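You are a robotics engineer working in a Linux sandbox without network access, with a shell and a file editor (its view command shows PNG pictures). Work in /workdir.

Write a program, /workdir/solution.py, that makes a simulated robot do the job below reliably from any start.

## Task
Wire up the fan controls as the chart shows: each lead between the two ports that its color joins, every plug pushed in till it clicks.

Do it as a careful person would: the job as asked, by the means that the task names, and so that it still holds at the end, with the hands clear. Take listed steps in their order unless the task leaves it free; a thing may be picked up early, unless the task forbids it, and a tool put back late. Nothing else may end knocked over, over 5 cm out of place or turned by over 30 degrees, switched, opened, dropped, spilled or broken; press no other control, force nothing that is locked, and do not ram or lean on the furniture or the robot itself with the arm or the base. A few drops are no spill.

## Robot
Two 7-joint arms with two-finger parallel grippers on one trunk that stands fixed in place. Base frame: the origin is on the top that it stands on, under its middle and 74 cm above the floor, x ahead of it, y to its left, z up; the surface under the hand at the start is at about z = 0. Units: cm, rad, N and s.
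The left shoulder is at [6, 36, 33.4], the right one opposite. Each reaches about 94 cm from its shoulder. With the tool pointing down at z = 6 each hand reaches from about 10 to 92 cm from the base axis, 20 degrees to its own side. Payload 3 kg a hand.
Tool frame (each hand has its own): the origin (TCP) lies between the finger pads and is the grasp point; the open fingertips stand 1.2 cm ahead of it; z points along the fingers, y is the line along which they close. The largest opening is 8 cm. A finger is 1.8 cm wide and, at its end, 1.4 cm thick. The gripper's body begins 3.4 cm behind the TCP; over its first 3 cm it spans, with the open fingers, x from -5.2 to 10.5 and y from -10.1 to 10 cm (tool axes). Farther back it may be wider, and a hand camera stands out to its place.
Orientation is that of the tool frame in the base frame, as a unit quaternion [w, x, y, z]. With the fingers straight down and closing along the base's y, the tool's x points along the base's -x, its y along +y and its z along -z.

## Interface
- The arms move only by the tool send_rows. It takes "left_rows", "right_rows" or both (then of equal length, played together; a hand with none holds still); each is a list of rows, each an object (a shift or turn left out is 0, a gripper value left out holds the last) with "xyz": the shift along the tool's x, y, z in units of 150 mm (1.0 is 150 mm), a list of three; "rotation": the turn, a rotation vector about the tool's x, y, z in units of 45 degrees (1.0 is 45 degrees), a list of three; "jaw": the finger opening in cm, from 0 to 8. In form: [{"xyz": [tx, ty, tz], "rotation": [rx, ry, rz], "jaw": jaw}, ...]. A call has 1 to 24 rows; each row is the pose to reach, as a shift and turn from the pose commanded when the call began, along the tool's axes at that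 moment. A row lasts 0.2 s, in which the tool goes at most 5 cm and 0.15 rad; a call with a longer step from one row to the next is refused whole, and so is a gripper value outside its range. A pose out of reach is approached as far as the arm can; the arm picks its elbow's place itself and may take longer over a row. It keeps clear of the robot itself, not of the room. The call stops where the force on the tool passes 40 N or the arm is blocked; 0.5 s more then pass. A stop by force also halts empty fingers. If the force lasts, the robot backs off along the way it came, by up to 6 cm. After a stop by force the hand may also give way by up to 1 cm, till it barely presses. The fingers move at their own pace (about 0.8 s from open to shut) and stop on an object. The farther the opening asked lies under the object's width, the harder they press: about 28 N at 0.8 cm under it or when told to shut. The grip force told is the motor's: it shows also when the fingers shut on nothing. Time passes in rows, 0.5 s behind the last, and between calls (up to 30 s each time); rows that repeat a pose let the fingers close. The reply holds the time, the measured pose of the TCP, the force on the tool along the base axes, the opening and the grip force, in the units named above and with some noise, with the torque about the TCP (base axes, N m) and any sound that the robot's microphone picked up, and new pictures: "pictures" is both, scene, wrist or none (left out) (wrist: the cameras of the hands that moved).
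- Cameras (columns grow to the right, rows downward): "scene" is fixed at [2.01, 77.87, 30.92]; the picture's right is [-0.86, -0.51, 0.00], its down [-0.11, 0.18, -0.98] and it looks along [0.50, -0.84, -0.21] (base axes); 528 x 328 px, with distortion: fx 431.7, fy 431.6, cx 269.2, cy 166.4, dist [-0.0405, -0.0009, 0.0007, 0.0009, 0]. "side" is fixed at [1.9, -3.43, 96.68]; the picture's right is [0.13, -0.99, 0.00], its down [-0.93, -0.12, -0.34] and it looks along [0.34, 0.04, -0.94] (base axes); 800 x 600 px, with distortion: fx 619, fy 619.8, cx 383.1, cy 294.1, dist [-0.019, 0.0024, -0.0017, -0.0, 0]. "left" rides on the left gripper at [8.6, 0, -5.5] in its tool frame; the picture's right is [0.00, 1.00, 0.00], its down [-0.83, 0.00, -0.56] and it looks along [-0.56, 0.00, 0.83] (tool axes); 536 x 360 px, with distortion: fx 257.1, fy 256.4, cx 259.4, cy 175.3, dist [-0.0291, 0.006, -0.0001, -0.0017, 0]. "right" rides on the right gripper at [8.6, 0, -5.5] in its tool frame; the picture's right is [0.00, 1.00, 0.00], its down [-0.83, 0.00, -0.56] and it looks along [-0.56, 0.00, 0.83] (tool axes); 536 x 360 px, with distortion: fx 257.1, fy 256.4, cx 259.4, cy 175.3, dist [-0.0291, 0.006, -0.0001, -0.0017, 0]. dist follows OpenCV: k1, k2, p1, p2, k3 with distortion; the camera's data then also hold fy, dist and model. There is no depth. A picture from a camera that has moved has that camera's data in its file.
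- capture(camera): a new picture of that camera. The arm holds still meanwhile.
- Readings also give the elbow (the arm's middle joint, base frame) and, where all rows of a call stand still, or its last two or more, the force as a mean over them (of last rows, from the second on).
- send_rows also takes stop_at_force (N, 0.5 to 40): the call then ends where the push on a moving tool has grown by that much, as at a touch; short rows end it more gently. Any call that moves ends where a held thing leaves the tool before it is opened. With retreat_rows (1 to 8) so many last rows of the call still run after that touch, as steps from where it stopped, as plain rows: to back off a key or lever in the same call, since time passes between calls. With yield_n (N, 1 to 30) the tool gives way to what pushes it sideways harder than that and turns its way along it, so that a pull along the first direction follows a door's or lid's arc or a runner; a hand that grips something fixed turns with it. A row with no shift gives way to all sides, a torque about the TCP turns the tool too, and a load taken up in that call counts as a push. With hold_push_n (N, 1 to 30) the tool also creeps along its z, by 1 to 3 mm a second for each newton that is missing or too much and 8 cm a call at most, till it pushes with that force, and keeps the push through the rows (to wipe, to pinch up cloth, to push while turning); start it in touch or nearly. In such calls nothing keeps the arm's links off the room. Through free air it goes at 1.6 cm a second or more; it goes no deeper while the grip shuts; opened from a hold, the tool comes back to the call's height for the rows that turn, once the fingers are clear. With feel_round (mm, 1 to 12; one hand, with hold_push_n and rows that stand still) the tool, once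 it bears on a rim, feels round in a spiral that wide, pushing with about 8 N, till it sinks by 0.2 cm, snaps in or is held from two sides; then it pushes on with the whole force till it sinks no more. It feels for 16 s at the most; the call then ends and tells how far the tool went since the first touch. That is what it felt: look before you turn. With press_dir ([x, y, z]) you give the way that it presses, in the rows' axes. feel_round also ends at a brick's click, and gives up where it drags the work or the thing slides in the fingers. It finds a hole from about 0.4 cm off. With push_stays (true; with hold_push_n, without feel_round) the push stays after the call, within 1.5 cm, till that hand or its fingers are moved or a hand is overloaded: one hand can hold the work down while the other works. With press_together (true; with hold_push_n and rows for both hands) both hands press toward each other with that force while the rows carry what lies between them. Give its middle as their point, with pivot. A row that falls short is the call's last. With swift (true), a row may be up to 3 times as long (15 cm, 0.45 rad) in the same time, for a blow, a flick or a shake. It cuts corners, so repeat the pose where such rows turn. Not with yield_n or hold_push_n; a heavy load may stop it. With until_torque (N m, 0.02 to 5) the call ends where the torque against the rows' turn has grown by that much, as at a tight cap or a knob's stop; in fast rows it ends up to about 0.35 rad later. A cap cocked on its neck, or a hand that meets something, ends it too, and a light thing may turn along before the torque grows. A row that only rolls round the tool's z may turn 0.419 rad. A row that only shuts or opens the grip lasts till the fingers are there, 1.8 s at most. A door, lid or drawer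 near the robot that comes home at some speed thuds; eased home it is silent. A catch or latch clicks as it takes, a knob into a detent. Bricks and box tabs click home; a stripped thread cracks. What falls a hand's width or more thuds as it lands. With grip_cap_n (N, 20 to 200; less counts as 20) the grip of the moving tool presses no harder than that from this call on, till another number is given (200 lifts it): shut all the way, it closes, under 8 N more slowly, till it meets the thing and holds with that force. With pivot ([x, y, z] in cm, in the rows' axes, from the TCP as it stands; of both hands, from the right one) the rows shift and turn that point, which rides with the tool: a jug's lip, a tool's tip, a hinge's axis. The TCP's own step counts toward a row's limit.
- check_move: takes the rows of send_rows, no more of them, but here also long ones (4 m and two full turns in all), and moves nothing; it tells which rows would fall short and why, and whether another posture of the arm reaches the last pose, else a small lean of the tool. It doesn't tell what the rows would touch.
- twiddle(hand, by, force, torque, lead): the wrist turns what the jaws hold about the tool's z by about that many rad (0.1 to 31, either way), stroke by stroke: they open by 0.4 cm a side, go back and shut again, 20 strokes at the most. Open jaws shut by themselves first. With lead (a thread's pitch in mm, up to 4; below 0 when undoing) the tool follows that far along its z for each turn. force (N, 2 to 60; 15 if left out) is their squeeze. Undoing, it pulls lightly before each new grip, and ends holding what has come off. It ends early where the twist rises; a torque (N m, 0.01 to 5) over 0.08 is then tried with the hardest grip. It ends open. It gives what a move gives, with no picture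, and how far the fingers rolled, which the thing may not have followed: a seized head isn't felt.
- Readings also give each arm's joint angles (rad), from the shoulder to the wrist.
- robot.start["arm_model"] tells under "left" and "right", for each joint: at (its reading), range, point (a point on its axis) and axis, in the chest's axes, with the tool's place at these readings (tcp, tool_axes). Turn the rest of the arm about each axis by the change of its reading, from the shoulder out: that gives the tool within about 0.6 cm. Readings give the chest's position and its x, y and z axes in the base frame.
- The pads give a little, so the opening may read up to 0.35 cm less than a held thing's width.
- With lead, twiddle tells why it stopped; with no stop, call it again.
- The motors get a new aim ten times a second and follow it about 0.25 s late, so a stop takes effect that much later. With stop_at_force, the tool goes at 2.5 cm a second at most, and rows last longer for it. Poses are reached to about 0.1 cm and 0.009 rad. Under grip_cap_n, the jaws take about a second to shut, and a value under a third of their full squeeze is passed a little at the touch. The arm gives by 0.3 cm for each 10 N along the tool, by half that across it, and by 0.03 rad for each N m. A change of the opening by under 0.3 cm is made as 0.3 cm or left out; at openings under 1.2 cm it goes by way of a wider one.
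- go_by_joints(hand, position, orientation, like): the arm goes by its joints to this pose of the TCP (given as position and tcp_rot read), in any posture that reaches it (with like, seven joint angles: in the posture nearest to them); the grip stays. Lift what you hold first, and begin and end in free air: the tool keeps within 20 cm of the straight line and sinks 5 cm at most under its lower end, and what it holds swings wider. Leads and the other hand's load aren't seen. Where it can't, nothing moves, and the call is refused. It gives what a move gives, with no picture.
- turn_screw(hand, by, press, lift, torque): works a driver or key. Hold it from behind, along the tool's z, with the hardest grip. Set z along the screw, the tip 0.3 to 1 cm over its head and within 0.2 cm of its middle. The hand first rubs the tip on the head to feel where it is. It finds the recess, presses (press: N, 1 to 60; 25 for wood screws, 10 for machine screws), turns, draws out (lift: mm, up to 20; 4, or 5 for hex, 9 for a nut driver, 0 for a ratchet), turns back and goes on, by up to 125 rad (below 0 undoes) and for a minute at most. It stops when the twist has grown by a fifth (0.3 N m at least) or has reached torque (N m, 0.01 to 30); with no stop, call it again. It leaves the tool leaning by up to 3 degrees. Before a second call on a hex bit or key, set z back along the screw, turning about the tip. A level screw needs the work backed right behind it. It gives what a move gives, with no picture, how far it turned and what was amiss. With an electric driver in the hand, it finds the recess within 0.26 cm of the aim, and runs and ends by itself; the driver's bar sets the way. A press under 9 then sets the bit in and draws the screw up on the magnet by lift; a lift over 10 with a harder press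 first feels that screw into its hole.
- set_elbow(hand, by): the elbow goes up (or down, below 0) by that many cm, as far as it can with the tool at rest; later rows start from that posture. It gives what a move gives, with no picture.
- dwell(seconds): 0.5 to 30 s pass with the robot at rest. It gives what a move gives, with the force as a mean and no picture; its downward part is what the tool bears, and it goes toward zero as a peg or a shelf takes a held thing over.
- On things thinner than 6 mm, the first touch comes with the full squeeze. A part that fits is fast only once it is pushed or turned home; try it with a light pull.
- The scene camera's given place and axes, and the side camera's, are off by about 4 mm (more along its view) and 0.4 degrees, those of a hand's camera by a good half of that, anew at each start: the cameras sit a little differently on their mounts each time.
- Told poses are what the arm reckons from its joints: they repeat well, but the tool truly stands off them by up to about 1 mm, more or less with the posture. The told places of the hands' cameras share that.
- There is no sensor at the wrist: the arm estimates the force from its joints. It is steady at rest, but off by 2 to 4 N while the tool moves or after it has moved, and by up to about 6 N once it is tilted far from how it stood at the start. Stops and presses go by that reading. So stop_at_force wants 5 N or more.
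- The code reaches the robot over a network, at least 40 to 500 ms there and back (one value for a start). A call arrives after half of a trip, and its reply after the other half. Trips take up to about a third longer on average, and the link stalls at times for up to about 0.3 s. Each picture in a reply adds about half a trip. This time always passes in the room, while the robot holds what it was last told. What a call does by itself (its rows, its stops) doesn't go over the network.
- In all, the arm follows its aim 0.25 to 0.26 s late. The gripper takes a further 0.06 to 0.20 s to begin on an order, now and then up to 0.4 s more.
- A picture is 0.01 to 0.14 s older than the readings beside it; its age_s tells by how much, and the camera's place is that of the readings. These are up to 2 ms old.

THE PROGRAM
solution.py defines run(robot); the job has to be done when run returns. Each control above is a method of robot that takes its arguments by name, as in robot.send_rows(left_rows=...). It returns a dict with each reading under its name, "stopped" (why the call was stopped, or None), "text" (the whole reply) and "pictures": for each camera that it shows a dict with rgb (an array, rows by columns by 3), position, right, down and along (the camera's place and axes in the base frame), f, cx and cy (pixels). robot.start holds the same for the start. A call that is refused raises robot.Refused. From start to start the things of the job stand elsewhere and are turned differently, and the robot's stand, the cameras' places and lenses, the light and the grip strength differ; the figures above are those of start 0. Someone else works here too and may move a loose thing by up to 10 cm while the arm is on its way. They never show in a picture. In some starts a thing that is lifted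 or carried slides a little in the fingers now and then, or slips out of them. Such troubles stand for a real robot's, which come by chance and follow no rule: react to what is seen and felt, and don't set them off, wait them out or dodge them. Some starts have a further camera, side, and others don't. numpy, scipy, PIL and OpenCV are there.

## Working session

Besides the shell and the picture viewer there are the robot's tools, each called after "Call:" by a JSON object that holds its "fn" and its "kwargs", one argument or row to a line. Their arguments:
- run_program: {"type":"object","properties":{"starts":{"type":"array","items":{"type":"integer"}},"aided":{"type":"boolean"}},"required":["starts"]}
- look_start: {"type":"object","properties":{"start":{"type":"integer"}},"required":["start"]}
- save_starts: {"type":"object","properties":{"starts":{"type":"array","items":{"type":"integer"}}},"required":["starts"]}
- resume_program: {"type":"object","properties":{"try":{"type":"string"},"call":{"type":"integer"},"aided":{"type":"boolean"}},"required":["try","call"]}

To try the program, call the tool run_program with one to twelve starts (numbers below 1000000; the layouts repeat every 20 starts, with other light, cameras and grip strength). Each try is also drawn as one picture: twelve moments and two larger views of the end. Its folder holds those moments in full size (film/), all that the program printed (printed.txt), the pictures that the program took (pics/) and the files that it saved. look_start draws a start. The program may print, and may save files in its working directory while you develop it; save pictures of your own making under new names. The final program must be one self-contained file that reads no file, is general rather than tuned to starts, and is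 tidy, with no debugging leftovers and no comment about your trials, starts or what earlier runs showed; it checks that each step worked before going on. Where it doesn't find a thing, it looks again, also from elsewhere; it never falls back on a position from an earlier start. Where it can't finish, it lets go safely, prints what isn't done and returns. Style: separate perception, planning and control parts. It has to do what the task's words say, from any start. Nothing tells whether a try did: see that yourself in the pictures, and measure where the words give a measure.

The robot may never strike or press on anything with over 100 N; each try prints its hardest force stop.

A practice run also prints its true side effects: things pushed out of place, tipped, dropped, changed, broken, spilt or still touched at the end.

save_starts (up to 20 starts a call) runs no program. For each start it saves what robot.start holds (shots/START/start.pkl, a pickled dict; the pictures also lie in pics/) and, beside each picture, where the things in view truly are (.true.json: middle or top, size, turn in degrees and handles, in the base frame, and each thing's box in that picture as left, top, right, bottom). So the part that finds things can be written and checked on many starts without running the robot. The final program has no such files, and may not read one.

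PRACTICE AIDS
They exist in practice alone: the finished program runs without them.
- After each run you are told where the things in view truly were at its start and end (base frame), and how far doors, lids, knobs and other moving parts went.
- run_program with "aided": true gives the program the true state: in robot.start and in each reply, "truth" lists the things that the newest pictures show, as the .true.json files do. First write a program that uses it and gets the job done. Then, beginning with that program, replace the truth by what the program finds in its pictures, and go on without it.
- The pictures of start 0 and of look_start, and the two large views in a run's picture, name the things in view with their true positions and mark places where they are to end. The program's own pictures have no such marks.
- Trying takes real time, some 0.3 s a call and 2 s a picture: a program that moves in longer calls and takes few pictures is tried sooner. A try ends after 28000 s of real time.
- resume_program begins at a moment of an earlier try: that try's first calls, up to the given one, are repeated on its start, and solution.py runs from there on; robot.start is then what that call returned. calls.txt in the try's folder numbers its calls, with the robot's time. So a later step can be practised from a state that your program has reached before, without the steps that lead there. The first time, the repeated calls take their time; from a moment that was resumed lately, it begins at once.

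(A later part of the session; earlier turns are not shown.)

```bash
cd /workdir; sed -n 1,430p src/20_planning.py
```

```text
# ----------------------------------------------------------------------------
# Planning
#
# A pose is (x, y, z, yaw, lean). At yaw 0 and lean 0 the fingers point down and the
# camera is on the robot's side; lean tips the fingers towards the camera's side.
# ----------------------------------------------------------------------------

CAMERA = np.array([8.6, 0, -5.5])
LOOK_DOWN = rad(34)             # the lean at which the camera looks straight down
GRIP_ANGLE = rad(72)            # between the fingers and a held plug
GRIP_REAR = np.array([0.88, 0, 0.62])   # a held plug's rear end, in the tool's frame
GRIP_OPENING = 2.1
TRAVEL_HEIGHT = 26.0
TETHER = 27.0                   # how far apart the two plugs of a lead may be carried
SPAN = 24.5                     # how far from a port the free plug of its lead is laid
HANG_HEIGHT = 43.0              # held this high, a lead hangs clear of the fittings
TOUCH_HEIGHT = 34.0             # held this high, it stands on its lower plug
HANG_BACK = 6.0                 # how far behind the fingers it hangs
WALLS = (72.5, -53.5)           # the table's far edge and its right edge
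SIDES = {"left": 1, "right": -1}


def attitude(pose):
    """The tool's axes as columns, for one pose or many."""
    yaw, lean = pose[..., 3], pose[..., 4]
    cy, sy, cl, sl = np.cos(yaw), np.sin(yaw), np.cos(lean), np.sin(lean)
    rows = [[-cy * cl, -sy, -cy * sl], [-sy * cl, cy, -sy * sl], [sl, 0 * sl, -cl]]
    return np.moveaxis(np.array(rows), (0, 1), (-2, -1))


def pose_with(tool_point, place, yaw, lean):
    """The pose that brings a point of the tool to that place."""
    pose = np.array([0, 0, 0, yaw, lean], float)
    pose[:3] = place - attitude(pose) @ tool_point
    return pose


def shifted(pose, shift, yaw=0.0, lean=0.0):
    return pose + np.append(shift, (yaw, lean))


def fill_in(poses, step=3.0, turn=0.11):
    """The poses with as many between them as keep the steps that short."""
    path = [np.asarray(poses[0], float)]
    for goal in poses[1:]:
        change = goal - path[-1]
        count = int(max(np.linalg.norm(change[:3]) / step, np.linalg.norm(change[3:]) / turn)) + 1
        path += list(path[-1] + np.outer(np.arange(1, count + 1) / count, change))


def yaw_for(side, yaw):
    """The same yaw within the turn that this arm's wrist can make."""
    middle = -side * rad(38)
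    return middle + wrap(yaw - middle)


def nominal_hold(colour):
    axis = np.array([-np.sin(GRIP_ANGLE), 0, np.cos(GRIP_ANGLE)])
    return Plug(colour, GRIP_REAR + PLUG_HALF * axis, axis)


def grip_pose(side, plug):
    dip = np.clip(np.arcsin(-plug.axis[2]), 0, None)
    return pose_with(GRIP_REAR, plug.rear, yaw_for(side, bearing(plug.axis)),
                     dip + GRIP_ANGLE - np.pi / 2)


def tips_down(place, yaw, lean):
    """The pose in which the fingertips all but touch the table at that place."""
    height = 0.9 * abs(np.sin(lean)) + 0.08
    return pose_with(np.array([0, 0, 1.2]), np.append(place[:2], height), yaw, lean)


def seat_pose(hold, port, yaw, tilt=0.0):
    """The pose in which the held plug is home in the port."""
    return pose_with(hold.tip, port - PIN * Z, yaw, hold.slant - tilt)


class Chain:
    """An arm's kinematics. Like the robot, it follows a path with the least joint motion."""

    def __init__(self, start, hand):
        model, chest = start["arm_model"][hand], np.array(start["chest axes"]).T
        self.side = SIDES[hand]
        self.home, self.limits = np.array(model["at"]), np.array(model["range"])
        self.points = np.array(model["point"]) @ chest.T + start["chest position"]
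        self.axes = np.array([unit(chest @ axis) for axis in model["axis"]])
        self.tcp = chest @ model["tcp"] + start["chest position"]
        self.tool = chest @ np.array(model["tool_axes"]).T
        self.crosses = np.array([np.cross(np.eye(3), axis) for axis in self.axes])
        self.rest = self.solve(np.array([0, -1.1, 0, 2.5, 0, 1.8, 0]), park_pose(self.side))

    def forward(self, joints):
        """The tool's place and axes, and each joint's point and axis."""
        angles = (joints - self.home)[:, None, None]
        turns = (np.eye(3) + np.sin(angles) * self.crosses
                 + (1 - np.cos(angles)) * self.crosses @ self.crosses)
        turn, shift, points, axes = np.eye(3), np.zeros(3), np.empty((7, 3)), np.empty((7, 3))
        for i in range(7):
            points[i], axes[i] = turn @ self.points[i] + shift, turn @ self.axes[i]
            turn = turn @ turns[i]
            shift = points[i] - turn @ self.points[i]
        return turn @ self.tcp + shift, turn @ self.tool, points, axes

    def slack(self, joints):
        return np.minimum(joints - self.limits[:, 0], self.limits[:, 1] - joints).min()

    def solve(self, joints, pose, margin=0.07):
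        """The joints nearest to these that reach the pose so far within their limits, or None."""
        goal = attitude(pose)
        if not rad(-135) < -self.side * pose[3] < rad(212):
            return None
        for _ in range(8):
            tcp, tool, points, axes = self.forward(joints)
            twist = goal @ tool.T
            twist = (twist - twist.T)[(2, 0, 1), (1, 2, 0)] / 2
            error = np.concatenate([(pose[:3] - tcp) / 100, twist])
            if np.abs(error).max() < 4e-3:
                return joints if self.slack(joints) > margin and joints[3] > 0.7 else None
            jacobian = np.vstack([np.cross(axes, tcp - points).T / 100, axes.T])
            joints = joints + jacobian.T @ np.linalg.solve(jacobian @ jacobian.T + 1e-4 * np.eye(6), error)
        return None

    def upright(self, pose):
        """The joints that reach the pose with the elbow over the line from shoulder to hand, or None."""
        swing = bearing(pose[:3] - self.points[0])
        return self.solve(np.array([swing, 0.2, 0, 1.8, 0, 1.1, swing - pose[3]]), pose)

    def balls(self, joints):
        """Balls (x, y, z, radius) that cover the arm from its foot to its wrist."""
        _, _, points, axes = self.forward(joints)
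        shoulder, elbow, wrist = points[0], points[3], points[5]
        back = axes[4] * np.sign(axes[4] @ (elbow - wrist))
        inner = -self.side * axes[5]
        parts = [(wrist, 5), (wrist + 8 * inner, 5), (wrist + 9 * (back + inner), 3.5),
                 (wrist + 17 * back + 5 * inner, 5), (wrist + 23 * back, 6), (wrist + 31 * back, 6),
                 (elbow + 4 * axes[3], 6.5), (elbow - 4 * axes[3], 6.5),
                 ((shoulder + points[2]) / 2, 8), (shoulder, 11), (shoulder - 15 * Z, 8),
                 (shoulder - 29 * Z, 11)]
        return np.array([(*centre, radius) for centre, radius in parts])


# Points (x, y, z, room to keep) on the hand, its camera, the box under it and the wrist.
HAND = np.vstack([
    grid((-2.2, 2.2), np.linspace(-10.1, 10.1, 9), (-3.4, -5.6, -7.8, -10), (0.25,)),
    grid((-0.75, 0.75), np.linspace(-10.1, 10.1, 9), (-3.4,), (0.25,)), grid((-3.8,), (-2, 0, 2), (-4.65,), (0.4,)),
    grid((-5.4,), np.linspace(-3, 3, 6), np.linspace(-4.65, -8.4, 8), (0.4,)),
    grid((9.7,), (-1.6, 0, 1.6), (-5.0,), (0.3,)), grid((11.1, 7.6), (-1.6, 0, 1.6), (-6.8,), (0.3,)),
    grid((0,), (-7, 7), (-12.5,), (3.0,)),
    [(5, 0, -7.5, 1.5), (0, 0, -13.5, 4.8), (0, 0, -17, 4.8), (0, 0, -21, 5.2), (0, 0, -24.7, 5.3)]])


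def finger_points(opening):
    sides = np.array([-1, 1])[:, None]
    return np.vstack([
        grid((-0.9, 0, 0.9), (sides * (opening / 2 + np.array([0.1, 1.4]))).ravel(), (1.2,), (0.3,)),
        grid((-1.1, 1.1), (sides * (opening / 2 + 2.0)).ravel(), (-1.2,), (0.2,))])


class Room:
    """What the arm must keep clear of."""

    def __init__(self, balls, ports=None, chart=None, filled=()):
        self.balls, self.ports, self.chart, self.filled = balls, ports, chart, list(filled)

    def with_filled(self, port):
        return Room(self.balls, self.ports, self.chart, self.filled + [port])

    def with_plugs(self, plugs):
        balls = [np.append(plug.centre + along * plug.axis, PLUG_RADIUS)
                 for plug in plugs for along in (-0.9, 0, 0.9)]
        return Room([*self.balls, *balls], self.ports, self.chart, self.filled)

    def without(self, port):
        return Room(self.balls, self.ports, self.chart, set(self.filled) - {port})

    def distance(self, points, off_chart=0.5):
        x, y, z = np.moveaxis(points, -1, 0)
        gaps = [z, WALLS[0] - x, y - WALLS[1], np.hypot(x, y) - 5,
                box_distance(points, (-6, -6, 0), (9, 6, 10))]
        low, high = points.reshape(-1, 3).min(axis=0), points.reshape(-1, 3).max(axis=0)
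        gaps += [np.linalg.norm(points - ball[:3], axis=-1) - ball[3] for ball in self.balls
                 if box_distance(ball[:3], low, high) < ball[3] + 8]
        if self.chart is not None:
            gaps.append(self.chart.distance(points) - off_chart)
        if self.ports is not None:
            gaps += self._fittings(points)
        return np.minimum.reduce(gaps)

    def _fittings(self, points):
        def post(centre, radius, height):
            side = np.linalg.norm(points[..., :2] - centre[:2], axis=-1) - radius
            above = points[..., 2] - height
            return np.where(np.minimum(side, above) > 0, np.hypot(side, above), np.maximum(side, above))

        left = unit(self.ports[0] - self.ports[8])
        axes = np.array([np.cross(left, Z), left, Z])
        local, ports = points @ axes.T, self.ports @ axes.T
        gaps = [box_distance(local, ports[last] - (BOX_HALF_DEPTH, reach, 9),
                             ports[first] + (BOX_HALF_DEPTH, reach, 0)) for first, last, reach in BOXES]
        motor, lamp = self.ports[8] - 7.4 * left, self.ports[9] - 6.8 * left
        gaps += [post(motor, 4.5, 4.3), post(motor, 1.0, 5.6), post(lamp, 4.2, 2.6), post(lamp, 3.0, 4.6)]
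        return gaps + [post(self.ports[port], PLUG_RADIUS + 0.5, BOX_TOP + 5) for port in self.filled]

    def hand_room(self, poses, opening, hold=None):
        """For each pose, the room left round the hand; below zero it touches something."""
        def placed(parts):
            return poses[:, None, :3] + parts[:, :3] @ attitude(poses).transpose(0, 2, 1)

        poses, fingers = np.atleast_2d(poses), finger_points(opening)
        body = np.vstack([HAND] + ([np.append(hold.tip, 0.2)] if hold else []))
        room = (self.distance(placed(body)) - body[:, 3]).min(axis=1)
        tips = (self.distance(placed(fingers) + PLUG_RADIUS * Z, 0) - fingers[:, 3]).min(axis=1)
        return np.where(tips < 0, np.minimum(room, tips), room)


@dataclass
class Mover:
    """An arm in a posture, for trying out paths."""
    chain: Chain
    joints: np.ndarray
    pose: np.ndarray

    def after(self, room, poses, opening=GRIP_OPENING, hold=None):
        """The arm after it has gone through the poses; None if it can't or would touch something."""
        path = fill_in([self.pose, *poses], step=2.0, turn=0.08)
        rooms = room.hand_room(path, opening, hold)
        if rooms[1:].min() < min(rooms[0] - 0.1, 0):
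            return None
        joints, balls = self.joints, []
        margin = np.clip(self.chain.slack(joints) - 0.04, 0.015, 0.08)
        for pose in [*path[2:-1:2], path[-1]]:
            joints = self.chain.solve(joints, pose, margin)
            if joints is None:
                return None
            balls.append(self.chain.balls(joints)[:8])
        balls = np.array(balls)
        if (room.distance(balls[..., :3]) - balls[..., 3]).min() < 0.5:
            return None
        return Mover(self.chain, joints, path[-1])

    def first(self, room, paths, opening=GRIP_OPENING, hold=None):
        """The first of the paths that is free, and the arm after it; else (None, None)."""
        for path in paths:
            mover = self.after(room, path, opening, hold)
            if mover:
                return path, mover
        return None, None

    def route(self, room, goal, opening=GRIP_OPENING):
        """A free way to the goal that passes over the leads, and the arm after it."""
        def raised(pose, height, lean=None):
            return np.array([*pose[:2], max(pose[2], height), pose[3], pose[4] if lean is None else lean])

        middle = np.array([40, -5 * self.chain.side, 30, (self.pose[3] + goal[3]) / 2, 0])
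        up, down = raised(self.pose, TRAVEL_HEIGHT), raised(goal, TRAVEL_HEIGHT)
        paths = [[up, down, goal], [up, middle, down, goal],
                 [raised(self.pose, TRAVEL_HEIGHT, 0), middle, raised(goal, TRAVEL_HEIGHT, 0), goal],
                 [raised(self.pose, 18), middle, raised(goal, 18), goal]]
        return self.first(room, paths, opening)


def park_pose(side):
    return np.array([21, 39 * side, 52, 0, 0], float)


def survey_poses(side):
    """From where the camera sees the whole work area, each part at least twice."""
    return [pose_with(CAMERA, (42, -17 * side, 38), rad(20) * side, LOOK_DOWN),
            pose_with(CAMERA, (35, 0, 38), 0, LOOK_DOWN - rad(6)),
            pose_with(CAMERA, (42, 20 * side, 38), 0, LOOK_DOWN)]


def search_poses(side):
    """From where the camera sees past the work area's edges and beside the chart."""
    return [pose_with(CAMERA, place, rad(yaw), rad(lean)) for place, yaw, lean in
            (((44, 36 * side, 34), -30 * side, 0), ((30, 30 * side, 36), 0, 34),
             ((26, 0, 36), -40 * side, 20), ((44, -30 * side, 34), -20 * side, 0),
             ((36, -22 * side, 34), -80 * side, 10))]


def calibration_poses(side, ports):
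    """Two nearer views of the ports from other sides than the survey's."""
    middle = ports[4]
    return [pose_with(CAMERA, middle + (4, 4 * side, 30), -rad(90) * side, rad(15)),
            pose_with(CAMERA, middle + (8, -12 * side, 28), -rad(165) * side, rad(20))]


def close_poses(grip):
    """Poses from which to look at a plug before taking it, the best first."""
    target = grip[:3] * (1, 1, 0) + max(grip[2] - 1.4, 0) * Z
    return [pose_with(CAMERA, target - back * heading(grip[3]) + height * Z, grip[3], rad(lean))
            for back, height, lean in ((1, 19, 22), (4, 19, 10), (7, 18, 0), (1, 25, 22), (9, 22, -5))]


def footprint(pose, opening, reach=0.0):
    """Points just over the ground under the fingertips."""
    sides = np.array([-1, 1])[:, None] * np.arange(opening / 2 - reach, opening / 2 + 1.55, 0.15)
    local = grid(np.arange(-1.0, 1.01, 0.2), sides.ravel(), (1.2,))
    return pose[:3] + local @ attitude(pose).T


def clutter(views, pose, opening, reach=0.0):
    """How much of other leads lies where the fingers come down, as an area."""
    points = footprint(pose, opening, reach)
    points[:, 2] = max(points[:, 2].min(), CABLE_RADIUS) + 0.05
    return 0.03 * (cable_cover(views, points) > 0.6).sum()


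def hover_poses(seat):
    """Where the held plug waits before the port, and where its pin is just over it."""
    return shifted(seat, 7.5 * Z - 0.2 * heading(seat[3])), shifted(seat, (PIN + 0.4) * Z)


def retreat_paths(seat):
    """Ways out from a seated plug: straight back first, then to either side."""
    away, left = heading(seat[3]), heading(seat[3] + np.pi / 2)
    return [[shifted(seat, back * away + rise * Z, lean=-rad(less)),
             shifted(seat, (back + 7) * away + aside * left + (rise + 9) * Z, lean=-rad(20)),
             shifted(seat, (back + 10) * away + aside * left + (rise + 18) * Z, lean=-rad(45))]
            for aside in (0, 7, -7)
            for back, rise, less in ((5, 1.6, 0), (4, 2.0, 3), (3, 2.2, 6), (2.4, 2.5, 9))]


def free_seats(side, room, hold, port):
    """The poses in which there is room to seat the held plug, each with a cost."""
    yaws = yaw_for(side, rad(np.arange(-75, 76, 5)))
    options = []
    for tilt in (0, 4, -4):
        seats = np.array([seat_pose(hold, room.ports[port], yaw, rad(tilt)) for yaw in yaws])
        rooms = np.min([room.hand_room(seats + np.append(lift * Z, (0, 0)), 1.3) for lift in (0, 1.6)], axis=0)
        options += [(0.5 * abs(seat[3]) + 0.1 * abs(tilt) + 1.5 * max(0.6 - space, 0), seat)
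                    for seat, space in zip(seats, rooms) if space > 0.02]
    return options


def rank_seats(options, towards):
    """The seats, the best first, for a lead that runs to that point: the hand shouldn't cross it."""
    def crossing(seat):
        return 1.2 * max(rad(75) - abs(wrap(bearing(towards - seat[:3]) - seat[3])), 0)

    return sorted(((cost + crossing(seat), seat) for cost, seat in options), key=lambda option: option[0])


def laying_path(start, mate, place, seat):
    """Lift the lead till it hangs, stand its other plug on the place and tip that over."""
    outward = bearing(place - seat[:3])
    apart = wrap(outward - seat[3])
    yaw = seat[3] - np.sign(apart) * max(np.pi / 2 - abs(apart), 0)
    stand = place + 2.8 * heading(outward)
    lifted = np.array([*(0.3 * start[:2] + 0.7 * mate[:2]), HANG_HEIGHT, start[3], 0])
    over = np.array([*(stand + HANG_BACK * heading(yaw))[:2], HANG_HEIGHT, yaw, 0])
    tipped = np.array([*(0.4 * over[:2] + 0.6 * seat[:2]), 0.8 * TOUCH_HEIGHT, yaw, rad(20)])
    return [lifted, over, shifted(over, (TOUCH_HEIGHT - HANG_HEIGHT) * Z), tipped]


def carry_paths(wait, tether):
    """Ways to where a plug waits before its port, within reach of its lead's other end."""
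    for height, back, lean in ((3, 8, 30), (0, 9, 30), (0, 5, 20), (8, 9, 35), (8, 3, 30)):
        before = shifted(wait, back * heading(wait[3]) + height * Z, lean=-rad(lean))
        before[:3] = within(before[:3], tether, TETHER)
        yield [before, wait]


def within(point, anchor, reach):
    """The nearest point at the same height that is within reach of the anchor."""
    offset = (point - anchor) * (1, 1, 0)
    room = np.sqrt(max(reach**2 - (point[2] - anchor[2])**2, 25))
    return point - offset * max(1 - room / max(np.linalg.norm(offset), 1e-6), 0)


def lift_paths(grip, anchor=None):
    """Ways up from the grip, to where the camera sees the held plug before the table."""
    back = -heading(grip[3])
    for height, lean in ((10, 15), (10, -5), (15, 15), (6, -15)):
        top = np.array([*(grip[:3] + 2 * back + height * Z), grip[3], rad(lean)])
        if anchor is not None:
            top[:3] = within(top[:3], anchor, TETHER)
        yield [shifted(grip, 0.5 * back + 3.5 * Z), top]


def rising_paths(pose):
    """Ways up from the table: straight up first."""
    return [[shifted(pose, 3 * Z), shifted(pose, 10 * Z + shift)]
            for shift in (0 * X, -4 * X, 4 * X, 4 * Y, -4 * Y)]


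def settle_seat(mover, room, hold, port, yaw):
    """The seat pose near that yaw for the plug as it is now held, or None."""
    for tilt, turn in product((0, 3, -3, 6, -6, 9), (0, 10, -10)):
        seat = seat_pose(hold, room.ports[port], yaw + rad(turn), rad(tilt))
        if mover.after(room, [shifted(seat, 5 * Z), seat], 1.3):
            return seat
    return None


def plan_seating(mover, room, hold, move):
    """The way to the move's port and the seat pose for a lifted plug; (None, None) if there is none."""
    seats = rank_seats(free_seats(mover.chain.side, room, hold, move.port), move.other_end)
    for _, seat in seats[:6] + seats[6:30:4]:
        wait, hover = hover_poses(seat)
        laying = [] if move.mate is None else laying_path(mover.pose, move.mate, move.other_end, seat)
        paths = [laying + path for path in carry_paths(wait, move.other_end)]
        path, there = mover.first(room, paths, 1.3, hold)
        seated = there and there.after(room, [hover, seat], 1.3)
        if seated and seated.first(room, retreat_paths(seat)[:4])[0]:
            return path, seat
    return None, None


def plan_unplugging(mover, room, move):
    """The way in to a seated plug, and the arm holding it; (None, None) if there is none."""
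    seats = free_seats(mover.chain.side, room, nominal_hold(move.plug.colour), move.port)
    for _, seat in rank_seats(seats, move.mate)[:20:2]:
        for path in retreat_paths(seat)[:4]:
            _, there = mover.route(room, path[-1])
            path = [*path[::-1], seat]
            holding = there and there.after(room, path[1:], 2.6)
            if holding:
                return path, holding
    return None, None


@dataclass
class Scene:
    """What is known of the work."""
    ports: np.ndarray
```

```bash
cd /workdir; sed -n 431,820p src/20_planning.py; cat src/90_debug.py
```

```text
    wiring: tuple               # the colour that belongs in each port
    chart: Chart
    filled: set = field(default_factory=set)
    plugs: list = field(default_factory=list)       # the loose ones
    views: list = field(default_factory=list)
    tried: list = field(default_factory=list)       # (kind of move, colour, place)
    caught: dict = field(default_factory=dict)      # leads felt to be in the fold, and their way out

    def ports_of(self, colour):
        return [port for port, wanted in enumerate(self.wiring) if wanted == colour]

    def anchor(self, colour):
        """Where the lead leaves its seated plug, if it has one."""
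        for port in self.ports_of(colour):
            if port in self.filled:
                return self.ports[port] + (2 * PLUG_HALF + BOOT) * Z
        return None

    def mate(self, plug):
        return next((other for other in self.plugs
                     if other.colour == plug.colour and other is not plug), None)

    def others(self, plug):
        return [other for other in self.plugs if other is not plug]

    def failures(self, kind, plug):
        """How often this kind of move was tried on the plug and left it where it is."""
        return sum(entry[:2] == (kind, plug.colour) and np.linalg.norm(entry[2] - plug.centre) < 1.5
                   for entry in self.tried)

    def is_plausible(self, plug):
        """Whether a plug can lie there, outside the fittings and the walls."""
        return Room([], self.ports, self.chart).distance(plug.centre[None], 0)[0] > -0.25

    def way_out(self, colour):
        """Where this lead is seen to run into the chart's fold, the way out along that; else None."""
        ahead, left, _ = self.chart.axes
        plugs = [plug.centre - self.chart.foot for plug in self.plugs if plug.colour == colour]
        hidden = len(plugs) + len(self.filled.intersection(self.ports_of(colour))) < 2
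        for outward in (left, -left):
            if hidden or any(plug @ ahead > 1 and plug @ outward > CHART_HALF_WIDTH for plug in plugs):
                lead = self.lead_by_chart(colour, outward, np.arange(1, 14, 0.25))
                if np.any((lead - self.chart.foot) @ ahead > -0.75):
                    return outward
        return self.caught.get(colour)

    def lead_by_chart(self, colour, outward, distances):
        """Points of a lead before the chart, at those distances from its corner."""
        starts = self.chart.foot * (1, 1, 0) + np.outer(CHART_HALF_WIDTH - distances, outward)
        return trace_lead(self.views, colour, starts, -self.chart.axes[0])

    def fuss(self, colour):
        """How many moves this lead has taken that seated nothing."""
        return sum(entry[0] != "seat" and entry[1] == colour for entry in self.tried)

    def delay(self, plug):
        """A cost that puts the plugs in order: the begun lead's, those on top, those near the row."""
        fuss, mate = self.fuss(plug.colour), self.mate(plug)
        if self.anchor(plug.colour) is not None:
            return fuss - 8
        if mate is None:
            return fuss + 10
        ahead = (plug.centre[0] + mate.centre[0]) / 2 - self.ports[:-1, 0].mean()
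        covered = 1 - uncovered_length(self.views, plug, mate) / np.linalg.norm(plug.centre - mate.centre)
        return 0.7 * fuss + 0.15 * ahead + (covered > 0.05) * (1.5 + 4 * covered)


@dataclass
class Move:
    """One thing to do with a plug.

    "seat" takes a loose plug to a port, and "reseat" a seated one out and back in; both lay
    the lead's other plug down on the way, if that is loose. "push" and "drag" bring a plug
    to where it can be taken. "free" draws its lead out of the chart's fold.
    """
    kind: str
    cost: float
    plug: Plug
    port: int = None
    mate: np.ndarray = None         # where the lead's other plug lies, if it is loose
    other_end: np.ndarray = None    # where that one will be once this one is seated
    stroke: list = None             # the poses of a push, a drag or a freeing pull
    opening: float = 0.0
    outward: np.ndarray = None      # the way out of the fold
    hand: str = ""


def pick_rooms(room, plugs):
    """For each plug, the room left round a hand that takes it."""
    grips = np.array([grip_pose(1, plug) for plug in plugs])
    return np.minimum(room.hand_room(grips, GRIP_OPENING),
                      room.hand_room(grips + (0, 0, 3.5, 0, 0), GRIP_OPENING))


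def awkwardness(scene, room, colour, place, angle):
    """A cost for a plug's coming to lie about so: how hard it may then be to take."""
    place = np.append(place[:2], PLUG_RADIUS)
    likely = [Plug(colour, place + shift, heading(angle + turn))
              for shift in (0 * X, 1.2 * X, -1.2 * X, 2.4 * X, -2.4 * X, 2 * Y, -2 * Y)
              for turn in rad((-18, 0, 18))]
    near = sum(max(1 - np.linalg.norm(other.centre - place) / 6.5, 0)
               for other in scene.plugs if other.colour != colour)
    cornered = max(scene.ports[-1, 1] - place[1], 0)
    return 4 * np.mean(pick_rooms(room, likely) < 0) + 5 * near + 0.3 * cornered


def resting_places(scene, room, colour, other_end):
    """Places before the row for a plug that points away from its lead's other end, with costs."""
    for angle in rad(np.arange(-120, 121, 6)):
        place = np.append((other_end + SPAN * heading(angle))[:2], PLUG_RADIUS)
        if scene.ports[:-1, 0].mean() + 9 < place[0] < scene.chart.foot[0] - 6:
            yield awkwardness(scene, room, colour, place, angle), place


def landings(scene, room, port):
    """The best places for a lead's second plug while its first goes to this port, with costs."""
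    colour, target = scene.wiring[port], scene.ports[port]
    seats = free_seats(1, room, nominal_hold(colour), port)
    if not seats:
        return []
    onward = bearing(scene.ports[sum(scene.ports_of(colour)) - port] - target)
    options = []
    for cost, place in resting_places(scene, room.with_filled(port), colour, target):
        twist = abs(bearing(place - target) - 2 * onward)     # too much of it coils the finished lead
        options.append((cost + rank_seats(seats, place)[0][0] + 1.5 * max(twist - rad(150), 0), place))
    return sorted(options, key=lambda option: option[0])[:3]


def shuts_out(scene, room, port):
    """Whether a plug in this port would leave no way into another empty port."""
    hold, after = nominal_hold(""), room.with_filled(port)
    return any(not free_seats(1, after, hold, other) and free_seats(1, room, hold, other)
               for other in range(len(scene.ports)) if other not in after.filled
               and np.linalg.norm(scene.ports[other] - scene.ports[port]) < 20)


def ready_ports(scene, room, colour):
    """The ports for this lead's next plug, such that the lead can then be finished."""
    empty = [port for port in scene.ports_of(colour) if port not in scene.filled]
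    return [port for port in empty if not shuts_out(scene, room, port)
            and not any(shuts_out(scene, room.with_filled(port), other) for other in empty if other != port)]


def seating_moves(scene, plug, ports, places):
    anchor, mate = scene.anchor(plug.colour), scene.mate(plug)
    for port in ports:
        if anchor is not None:
            yield Move("seat", 0.0, plug, port, other_end=anchor)
            continue
        start = mate.centre if mate else plug.centre - 30 * plug.axis
        for extra, place in places[port]:
            yield Move("seat", extra + 0.02 * np.linalg.norm(place - start), plug, port, start, place)


def reseating_moves(scene, room, port):
    """Ways to lay a begun lead's loose plug down anew, by taking its seated one out."""
    colour, room = scene.wiring[port], room.without(port)
    seated = Plug(colour, scene.ports[port] + PLUG_HALF * Z, -Z)
    mate = scene.mate(seated)
    start = mate.centre if mate else scene.ports[port] + 15 * X
    for extra, place in landings(scene, room, port):
        yield Move("reseat", scene.delay(seated) + extra + (5.5 if mate else 12), seated, port, start, place)


def pushing_moves(scene, room, plug):
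    """Pushes with shut fingers that bring the plug to where it can be taken."""
    level = unit(plug.axis * (1, 1, 0))
    others = [colour for colour in COLOURS if colour != plug.colour]
    for sense, length in product((-1, 1), (2.5, 4, 6, 8, 11)):
        way = sense * np.cross(Z, level)
        risk = awkwardness(scene, room, plug.colour, plug.centre + length * way, bearing(level))
        if risk > 2.5:
            continue
        swept = (plug.centre * (1, 1, 0) + CABLE_RADIUS * Z
                 + grid(np.arange(-1.4, 1.5, 0.4), np.arange(0.7, length + 2.6, 0.2)) @ [level, way])
        piled = 0.08 * (cable_cover(scene.views, swept, others) > 0.6).sum()
        for flip, lean in product((0, np.pi), (-12, 0, 15)):
            start = tips_down(plug.centre - 0.3 * level - (PLUG_RADIUS + 1.25) * way,
                              bearing(way) + flip, rad(lean))
            stroke = [start, shifted(start, (length + 0.35) * way)]
            if room.hand_room(fill_in([shifted(start, 5 * Z), *stroke]), 0).min() > 0:
                yield Move("push", 1.8 + 0.6 * risk + 2 * piled + 0.05 * length + 0.01 * abs(lean)
                           + 3 * clutter(scene.views, start, 0), plug, stroke=stroke)


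def loose_grips(scene, room, plug):
    """Grips from whichever side is free, good enough for dragging: cost, pose, opening and skew."""
    grips = []
    skews = wrap(2 * (scene.chart.yaw + rad(np.arange(0, 180, 10)) - bearing(plug.axis))) / 2
    for skew, flip, lean in product(skews[abs(skews) < rad(63)], (0, np.pi), rad((0, -15, 15, -31, 30))):
        grip = tips_down(plug.centre, bearing(plug.axis) + skew + flip, lean)
        opening = GRIP_OPENING + 0.2 + 3.4 * abs(np.sin(skew))
        if room.hand_room([grip, shifted(grip, 4 * Z)], opening).min() > 0:
            cost = 1.3 * abs(skew) + 0.7 * abs(lean) + min(2 * clutter(scene.views, grip, opening), 2)
            grips.append((cost, grip, opening, skew))
    return sorted(grips, key=lambda option: option[0])


def dragging_moves(scene, room, plug):
    """Drags that bring the plug to where it can be taken."""
    angle, anchor = bearing(plug.axis), scene.anchor(plug.colour)
    grips = loose_grips(scene, room, plug)
    places, sideways = [], np.arange(-9, max(scene.ports[-1, 1] - plug.centre[1], -4) + 14, 3)
    for place in grid(scene.chart.foot[0] - np.array([9, 11, 13.5]), plug.centre[1] + sideways, (0,)):
        far = np.linalg.norm((place - plug.centre)[:2])
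        if far > 3 and (anchor is None or np.linalg.norm(place - anchor) < TETHER):
            places.append((awkwardness(scene, room, plug.colour, place, angle) + 0.04 * far, place))
    best = [sorted(options, key=lambda option: option[0])[:count] for options, count in ((grips, 6), (places, 3))]
    for (cost, grip, opening, skew), (extra, place) in product(*best):
        end = shifted(grip, (place - plug.centre) * (1, 1, 0) + 0.15 * Z, yaw=-skew)
        halfway = shifted(grip, (end[:3] - grip[:3]) / 2)
        for lift in (2, 6, 11):
            stroke = [grip, *(shifted(pose, lift * Z) for pose in (grip, halfway, end)), end]
            if room.hand_room(fill_in(stroke), opening).min() > 0:
                yield Move("drag", 2.0 + cost + 0.6 * extra + 0.1 * lift, plug, stroke=stroke, opening=opening)
                break


def freeing_moves(scene, room, plug, outward):
    """Grips by which to slide the plug's lead along the chart's fold and out at the corner."""
    chart = scene.chart
    corner = chart.foot + CHART_HALF_WIDTH * outward
    lead = scene.lead_by_chart(plug.colour, outward, np.arange(-12, 25, 0.25))
    spots = [spot for spot in lead[::3] if all(np.linalg.norm(spot - each.centre) > 3.5 for each in scene.plugs)]
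    for spot, turn, lean in product(spots, (0, 10, -10, 20, -20, 35, -35, 55, -55), (0, -7)):
        grip = tips_down(spot, chart.yaw + rad(turn), rad(lean))
        along, aside, _ = np.abs((lead - spot) @ attitude(grip)).T
        opening = max(2 * aside[along < 1.25].max() + 0.5, 2.5)
        if opening < 7.6 and room.hand_room([grip, shifted(grip, 5 * Z)], opening).min() > 0:
            cost = 0.15 * abs((corner - spot) @ outward - 4) + 0.2 * opening + 0.01 * abs(turn) + 0.05 * abs(lean)
            yield Move("free", cost + 6 * clutter(scene.views, grip, opening), plug,
                       stroke=[grip], opening=opening, outward=outward)


def cheapest(moves, count, surcharge):
    return [replace(move, cost=move.cost + surcharge)
            for move in sorted(moves, key=lambda move: move.cost)[:count]]


def lead_moves(scene, room, colour, last_resort):
    """All that could be done next with this lead. One that seems caught is only freed, if it can be."""
    plugs = [plug for plug in scene.plugs if plug.colour == colour]
    ports = ready_ports(scene, room, colour)
    outward = scene.way_out(colour) if ports and plugs else None
    if outward is not None:
        plug = min(plugs, key=lambda plug: plug.centre[0])
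        yield from cheapest(freeing_moves(scene, room, plug, outward), 12, scene.delay(plug) + 5)
        if scene.fuss(colour) < 2:      # a push makes room for the pinch
            yield from cheapest(pushing_moves(scene, room, plug), 8, scene.delay(plug) + 15)
    if not ports or (outward is not None and not last_resort):
        return
    seated = scene.filled.intersection(scene.ports_of(colour))
    places = {} if seated else {port: landings(scene, room, port) for port in ports}
    for plug in plugs:
        around = room.with_plugs(scene.others(plug))
        delay, needless = scene.delay(plug), 0
        if pick_rooms(around, [plug])[0] > 0:
            crowding = min(3 * clutter(scene.views, grip_pose(1, plug), GRIP_OPENING, 0.3), 3)
            needless = 4 * (crowding < 1.5)
            yield from cheapest(seating_moves(scene, plug, ports, places), 6, delay + crowding)
        if plug.centre[2] < 2.2:
            yield from cheapest(pushing_moves(scene, around, plug), 8, delay + needless + 1)
            yield from cheapest(dragging_moves(scene, around, plug), 8, delay + needless + 1)
    for port in seated:
        yield from reseating_moves(scene, room, port)


def possible_moves(scene, last_resort):
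    room = Room([], scene.ports, scene.chart, scene.filled)
    for colour in COLOURS:
        for move in lead_moves(scene, room, colour, last_resort):
            failures = scene.failures(move.kind, move.plug)
            if failures < 3:
                yield replace(move, cost=move.cost + 2.5 * failures)


def plan_taking(mover, room, plug):
    """The pose to look at the plug from, and the arm holding it; (None, None) if it can't."""
    grip = grip_pose(mover.chain.side, plug)
    for look in close_poses(grip):
        _, there = mover.route(room, look)
        holding = there and there.after(room, [shifted(grip, 3.5 * Z), grip])
        if holding:
            return look, holding
    return None, None


def plan_carrying(mover, room, hold, move):
    """For a plug just gripped, the whole way to its port and the seat pose; else (None, None)."""
    if move.kind == "reseat":
        lifts = [[shifted(mover.pose, 6 * Z), shifted(mover.pose, 14 * Z + 5 * heading(mover.pose[3]), lean=-0.6)]]
    else:
        lifts = lift_paths(mover.pose, move.other_end if move.mate is None else None)
    lift, lifted = mover.first(room, lifts, 1.3)
    path, seat = plan_seating(lifted, room, hold, move) if lift else (None, None)
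    return path and lift + path, seat


def plan_laying_down(scene, mover, room, hold, other_end):
    """A way to put the held plug down where it can be taken again, or None."""
    places = sorted(resting_places(scene, room, hold.colour, other_end),
                    key=lambda option: option[0] + 0.05 * np.linalg.norm(option[1] - mover.pose[:3]))
    for _, place in places[:8]:
        yaw = yaw_for(mover.chain.side, bearing(place - other_end))
        down = pose_with(hold.centre, place + 0.3 * Z, yaw, hold.slant - np.pi / 2)
        above = shifted(down, 13 * Z - 3 * heading(yaw), lean=rad(25))
        path = [shifted(mover.pose, np.clip(14 - mover.pose[2], 0, 6) * Z), above, shifted(down, 2.5 * Z), down]
        if mover.after(room, path, GRIP_OPENING):
            return path
    return None


def plan_pinching(mover, room, move):
    """The arm high over a lead to be freed, its elbow upright, and the arm at the grip; else (None, None)."""
    grip, = stroke_for(mover.chain.side, move.stroke)
    over = shifted(grip, 30 * Z - 4 * X)
    joints = mover.chain.upright(over)
    if joints is None:
        return None, None
    ready = Mover(mover.chain, joints, over)
    return ready, ready.after(room, [shifted(grip, 8 * Z), grip], move.opening)


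def plan_freeing(mover, room, chart, outward):
    """For a lead just pinched: the way along the fold and up, and the way to lay it down. Or None."""
    def beside(past, before, height=0.0, yaw=chart.yaw):
        place = chart.foot + (CHART_HALF_WIDTH + past) * outward - before * chart.axes[0]
        return np.array([*place[:2], start[2] + height, yaw, 0])

    start = shifted(mover.pose, 0.3 * Z)
    lay = [beside(-7, 9, 29), beside(-33, 9, 0.3)]
    for reach, turn in product((25, 22, 19, 16), rad((0, 20))):
        yaw = chart.yaw - mover.chain.side * turn
        pull = [pose for pose in (beside(4.5, 3.7), beside(7.5, 1.5), beside(reach, 1.5, yaw=yaw))
                if (pose - start)[:3] @ outward > 2]
        pull = [start, *pull, beside(reach - 8, 5, 29, yaw)]
        if mover.after(room, pull + lay, 0):
            return pull, lay
    return None


def plan_steadying(mover, room, chart):
    """The way to where the shut fingers lie level just over the chart's top edge, or None."""
    side = mover.chain.side
    for aside in (9, 13, 5):
        pose = pose_with(-0.9 * X, chart.face(side * aside, CHART_LENGTH) + 1.5 * Z,
                         yaw_for(side, chart.yaw + np.pi), rad(88))
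        path, there = mover.route(room, shifted(pose, 6 * Z), 0)
        if there and there.after(room, [pose], 0):
            return path + [pose]
    return None


def stroke_for(side, stroke):
    """The stroke within the turn of this arm's wrist."""
    return [shifted(pose, 0 * Z, yaw_for(side, stroke[0][3]) - stroke[0][3]) for pose in stroke]


def is_feasible(scene, move, mover, room):
    if move.kind == "free":
        _, pinching = plan_pinching(mover, room, move)
        return bool(mover.chain.side * move.outward[1] > 0 and pinching
                    and plan_freeing(pinching, room, scene.chart, move.outward))
    if move.stroke:
        stroke = stroke_for(mover.chain.side, move.stroke)
        _, there = mover.route(room, shifted(stroke[0], 8 * Z), move.opening)
        return bool(there and there.after(room, stroke, move.opening))
    if move.kind == "reseat":
        room = room.without(move.port)
        _, holding = plan_unplugging(mover, room, move)
    else:
        _, holding = plan_taking(mover, room, move.plug)
    return bool(holding and plan_carrying(holding, room, nominal_hold(move.plug.colour), move)[0])


def choose_move(scene, arms, last_resort):
    """The cheapest move that an arm can make. arms: hand -> (Mover, Room), the ready one first."""
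    options = []
    for move, (rank, hand) in product(possible_moves(scene, last_resort), enumerate(arms)):
        yaw = SIDES[hand] * yaw_for(SIDES[hand], move.stroke[0][3] if move.stroke else bearing(move.plug.axis))
        strain = 0 if move.kind == "reseat" else np.interp(yaw, rad((-215, -170, 20, 80)), (3, 0, 0, 4))
        options.append(replace(move, hand=hand, cost=move.cost + 0.15 * rank + strain))
    return next((move for move in sorted(options, key=lambda move: move.cost)
                 if is_feasible(scene, move, *arms[move.hand])), None)


# ---- development only ----
import pickle, time, traceback, builtins
np.set_printoptions(precision=2, suppress=True, linewidth=220)
_LOG = open("dbg.txt", "w"); _J = [None]; _N = [0]; _T = [[]]; _VIEWS = []; _PICS = []
def log(*a):
    builtins.print(f"[{_N[0]}]", *a, file=_LOG, flush=True)
def print(*a):
    log("PRINT", *a)
    if "Trying again" not in a[0]: builtins.print(f"[{_N[0]}]", *a)
class _Robot:
    def __init__(s, r): s._r = r; s.start = r.start; s.Refused = r.Refused
    def __getattr__(s, n):
        def f(**k):
            _N[0] += 1
            rep = getattr(s._r, n)(**k)
            if n == "capture":
                T = rep.get("truth") or []; _T[0] = T if isinstance(T, list) else T["things"]
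            elif rep.get("heard") or rep.get("stopped"):
                log("   heard", rep.get("heard"), "stopped", (rep.get("stopped") or "")[:150])
            if "feel_round" in k: log("   feel_round", [l for l in rep["text"].split("\n") if not l.startswith(("left", "right", "time", "chest"))])
            return rep
        return f
def _true(colour, near):
    T = [t for t in _T[0] if t["name"] == colour + " plug"]
    return min(T, key=lambda t: np.linalg.norm(t["centre"] - near)) if T else None
def _ps(p): return f"{p.colour} {p.centre} yaw {np.degrees(bearing(p.axis)):.0f} dip {np.degrees(np.arcsin(-p.axis[2])):.0f} m {p.match:.2f}"
def _err(p):
    t = _true(p.colour, p.centre)
    return "" if t is None else f" err {p.centre - t['centre']} true dip {90 - t.get('tilt', 0):.0f}"
def _wrap(cls, name, after=None, before=None):
    old = getattr(cls, name)
    def new(self, *a, **k):
        if before: before(self, *a, **k)
        t = time.process_time(); r = old(self, *a, **k)
        if after: after(self, r, time.process_time() - t, *a, **k)
        return r
    setattr(cls, name, new)
_init = View.__init__
def _vinit(self, picture, *a, **k):
    _init(self, picture, *a, **k); self.call = _N[0]
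    _PICS.append(dict(call=_N[0], pic={q: v for q, v in picture.items() if q != "rgb"}, args=a, truth=_T[0], hand=_J[0].arm.hand, mount=_J[0].arm.mount))
View.__init__ = _vinit
def _survey(j, r, t, *a, **k):
    log(f"SURVEY {j.arm.hand} t={j.readings['time']:.0f} cpu {t:.1f} filled {sorted(j.scene.filled)} chart {j.scene.chart.foot[:2]} {np.degrees(j.scene.chart.yaw):.1f} views {[v.call for v in j.scene.views]}")
    for p in j.scene.plugs:
        if not any(o.colour == p.colour and np.linalg.norm(o.centre - p.centre) < 0.6 for o in _VIEWS): log("   ", _ps(p))
    _VIEWS[:] = j.scene.plugs
    log("    seated:", [(t["name"][:3], t["centre"], t.get("tilt")) for t in _T[0] if "plug" in t["name"] and t["centre"][2] > 4.3 and str(t["centre"]) not in _SEEN and not _SEEN.add(str(t["centre"]))])
    want = 10 - len(j.scene.filled)
    if len(j.scene.plugs) != want: log("    MISSING", want - len(j.scene.plugs))
    s = j.scene; _STATES.append(dict(call=_N[0], ports=s.ports, wiring=s.wiring, chart=(s.chart.foot, s.chart.yaw), filled=set(s.filled), plugs=[(p.colour, p.centre, p.axis, p.match) for p in s.plugs], views=[v.call for v in s.views], setbacks=list(s.tried), hand=j.arm.hand, readings={k: v for k, v in j.readings.items() if k.startswith(("left", "right"))}))
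_STATES = []; _SEEN = set()
_wrap(Job, "survey", _survey)
_wrap(Job, "next_move", lambda j, m, t, **k: log(f"MOVE cpu {t:.1f}", None if m is None else f"{m.hand} cost {m.cost:.1f} {_ps(m.plug)} -> " + (f"{m.kind} {m.stroke[-1][:2] - m.stroke[0][:2]} {np.degrees(m.stroke[0][3:])} open {m.opening:.1f}" if m.stroke else f"port {m.port} {m.kind} end {m.other_end} mate {m.mate}")))
_wrap(Job, "refind", lambda j, p, t, *a: log("   refind", _ps(p), _err(p)))
def _hold(j, h, t, h0, port):
    a = j.arm; w = Plug(h.colour, a.read("position") + a.axes @ h.centre, a.axes @ h.axis); T = _true(h.colour, w.centre)
    log(f"   hold {h.centre} th {np.degrees(h.slant):.0f} m {h.match:.2f} prior {h0.centre[::2]} {np.degrees(h0.slant):.0f} w {a.read('width')} yl {np.degrees(a.pose[3:]).round()}", f"true {(T['centre'] - a.pose[:3]) @ a.axes} tilt {T.get('tilt', 0)}" if T else "")
_wrap(Job, "look_at_hold", _hold)
_send = Arm.send
def _send2(a, rows, **k):
    f = a.read("force"); r = _send(a, rows, **k)
    if r: log(f"   stop at {a.pose[:3]} {np.degrees(a.pose[3:]).round()} force {f} -> {a.read('force')} guard {k.get('stop_at_force')}")
    return r
Arm.send = _send2
_S = []
def _sent(a, r, t, rows, **k):
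    if _S: _S.append((a.pose[2] - _S[0], a.read("force")[2]))
def _pressed(j, r, t, home):
    log(f"   press {r} at {j.arm.pose[:2]} grip {j.arm.read('gripper_force')}:", " ".join(f"{h:.2f}/{f:.0f}" for h, f in _S[1:])); _S.clear()
_wrap(Job, "press", _pressed, lambda j, home: _S.__setitem__(slice(None), [home]))
_wrap(Arm, "send", _sent)
_fh = find_hole
def find_hole(view, near):
    r = _fh(view, near); log("   hole", r if r is None else f"{r[:2]} shift {(r - near)[:2]}"); return r
_wrap(Job, "learn_camera", lambda j, r, t, v: log("camera", j.arm.hand, j.arm.mount[:3], np.degrees(j.arm.mount[3:]), j.scene.ports[[0, 8, 9], :2].ravel()))
_H = []
_wrap(Arm, "send", lambda a, r, t, *x, **k: _H.append(int(np.linalg.norm(a.read("force")))))
_haul = Arm.haul
def _haul2(a, poses):
    _H.clear(); o = a.job.other(a); log("   haul", a.pose[:2], [p[:3] for p in poses], "helper", o.read("force"), "w", a.read("width"))
    try: _haul(a, poses)
    finally: log("   hauled to", a.pose[:3], "helper", o.read("force"), "w", a.read("width"), *_H)
Arm.haul = _haul2
_wrap(Job, "__init__", lambda j, r, t, robot: _J.__setitem__(0, j))
_run = run
def run(robot):
    t = time.time()
    try: _run(_Robot(robot))
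    except Exception:
        log(traceback.format_exc()); builtins.print(traceback.format_exc()[-700:])
    j = _J[0]
    pickle.dump(dict(pics=_PICS, states=_STATES, start={k: v if k != "pictures" else {n: dict(position=p["position"]) for n, p in v.items()} for k, v in robot.start.items()}), open("dbg.pkl", "wb"))
    if _T[0]: log("END", [(t["name"][:3], t["centre"]) for t in _T[0] if "plug" in t["name"]])
    builtins.print(f"real {time.time() - t:.0f} s, cpu {time.process_time():.0f} s")
```

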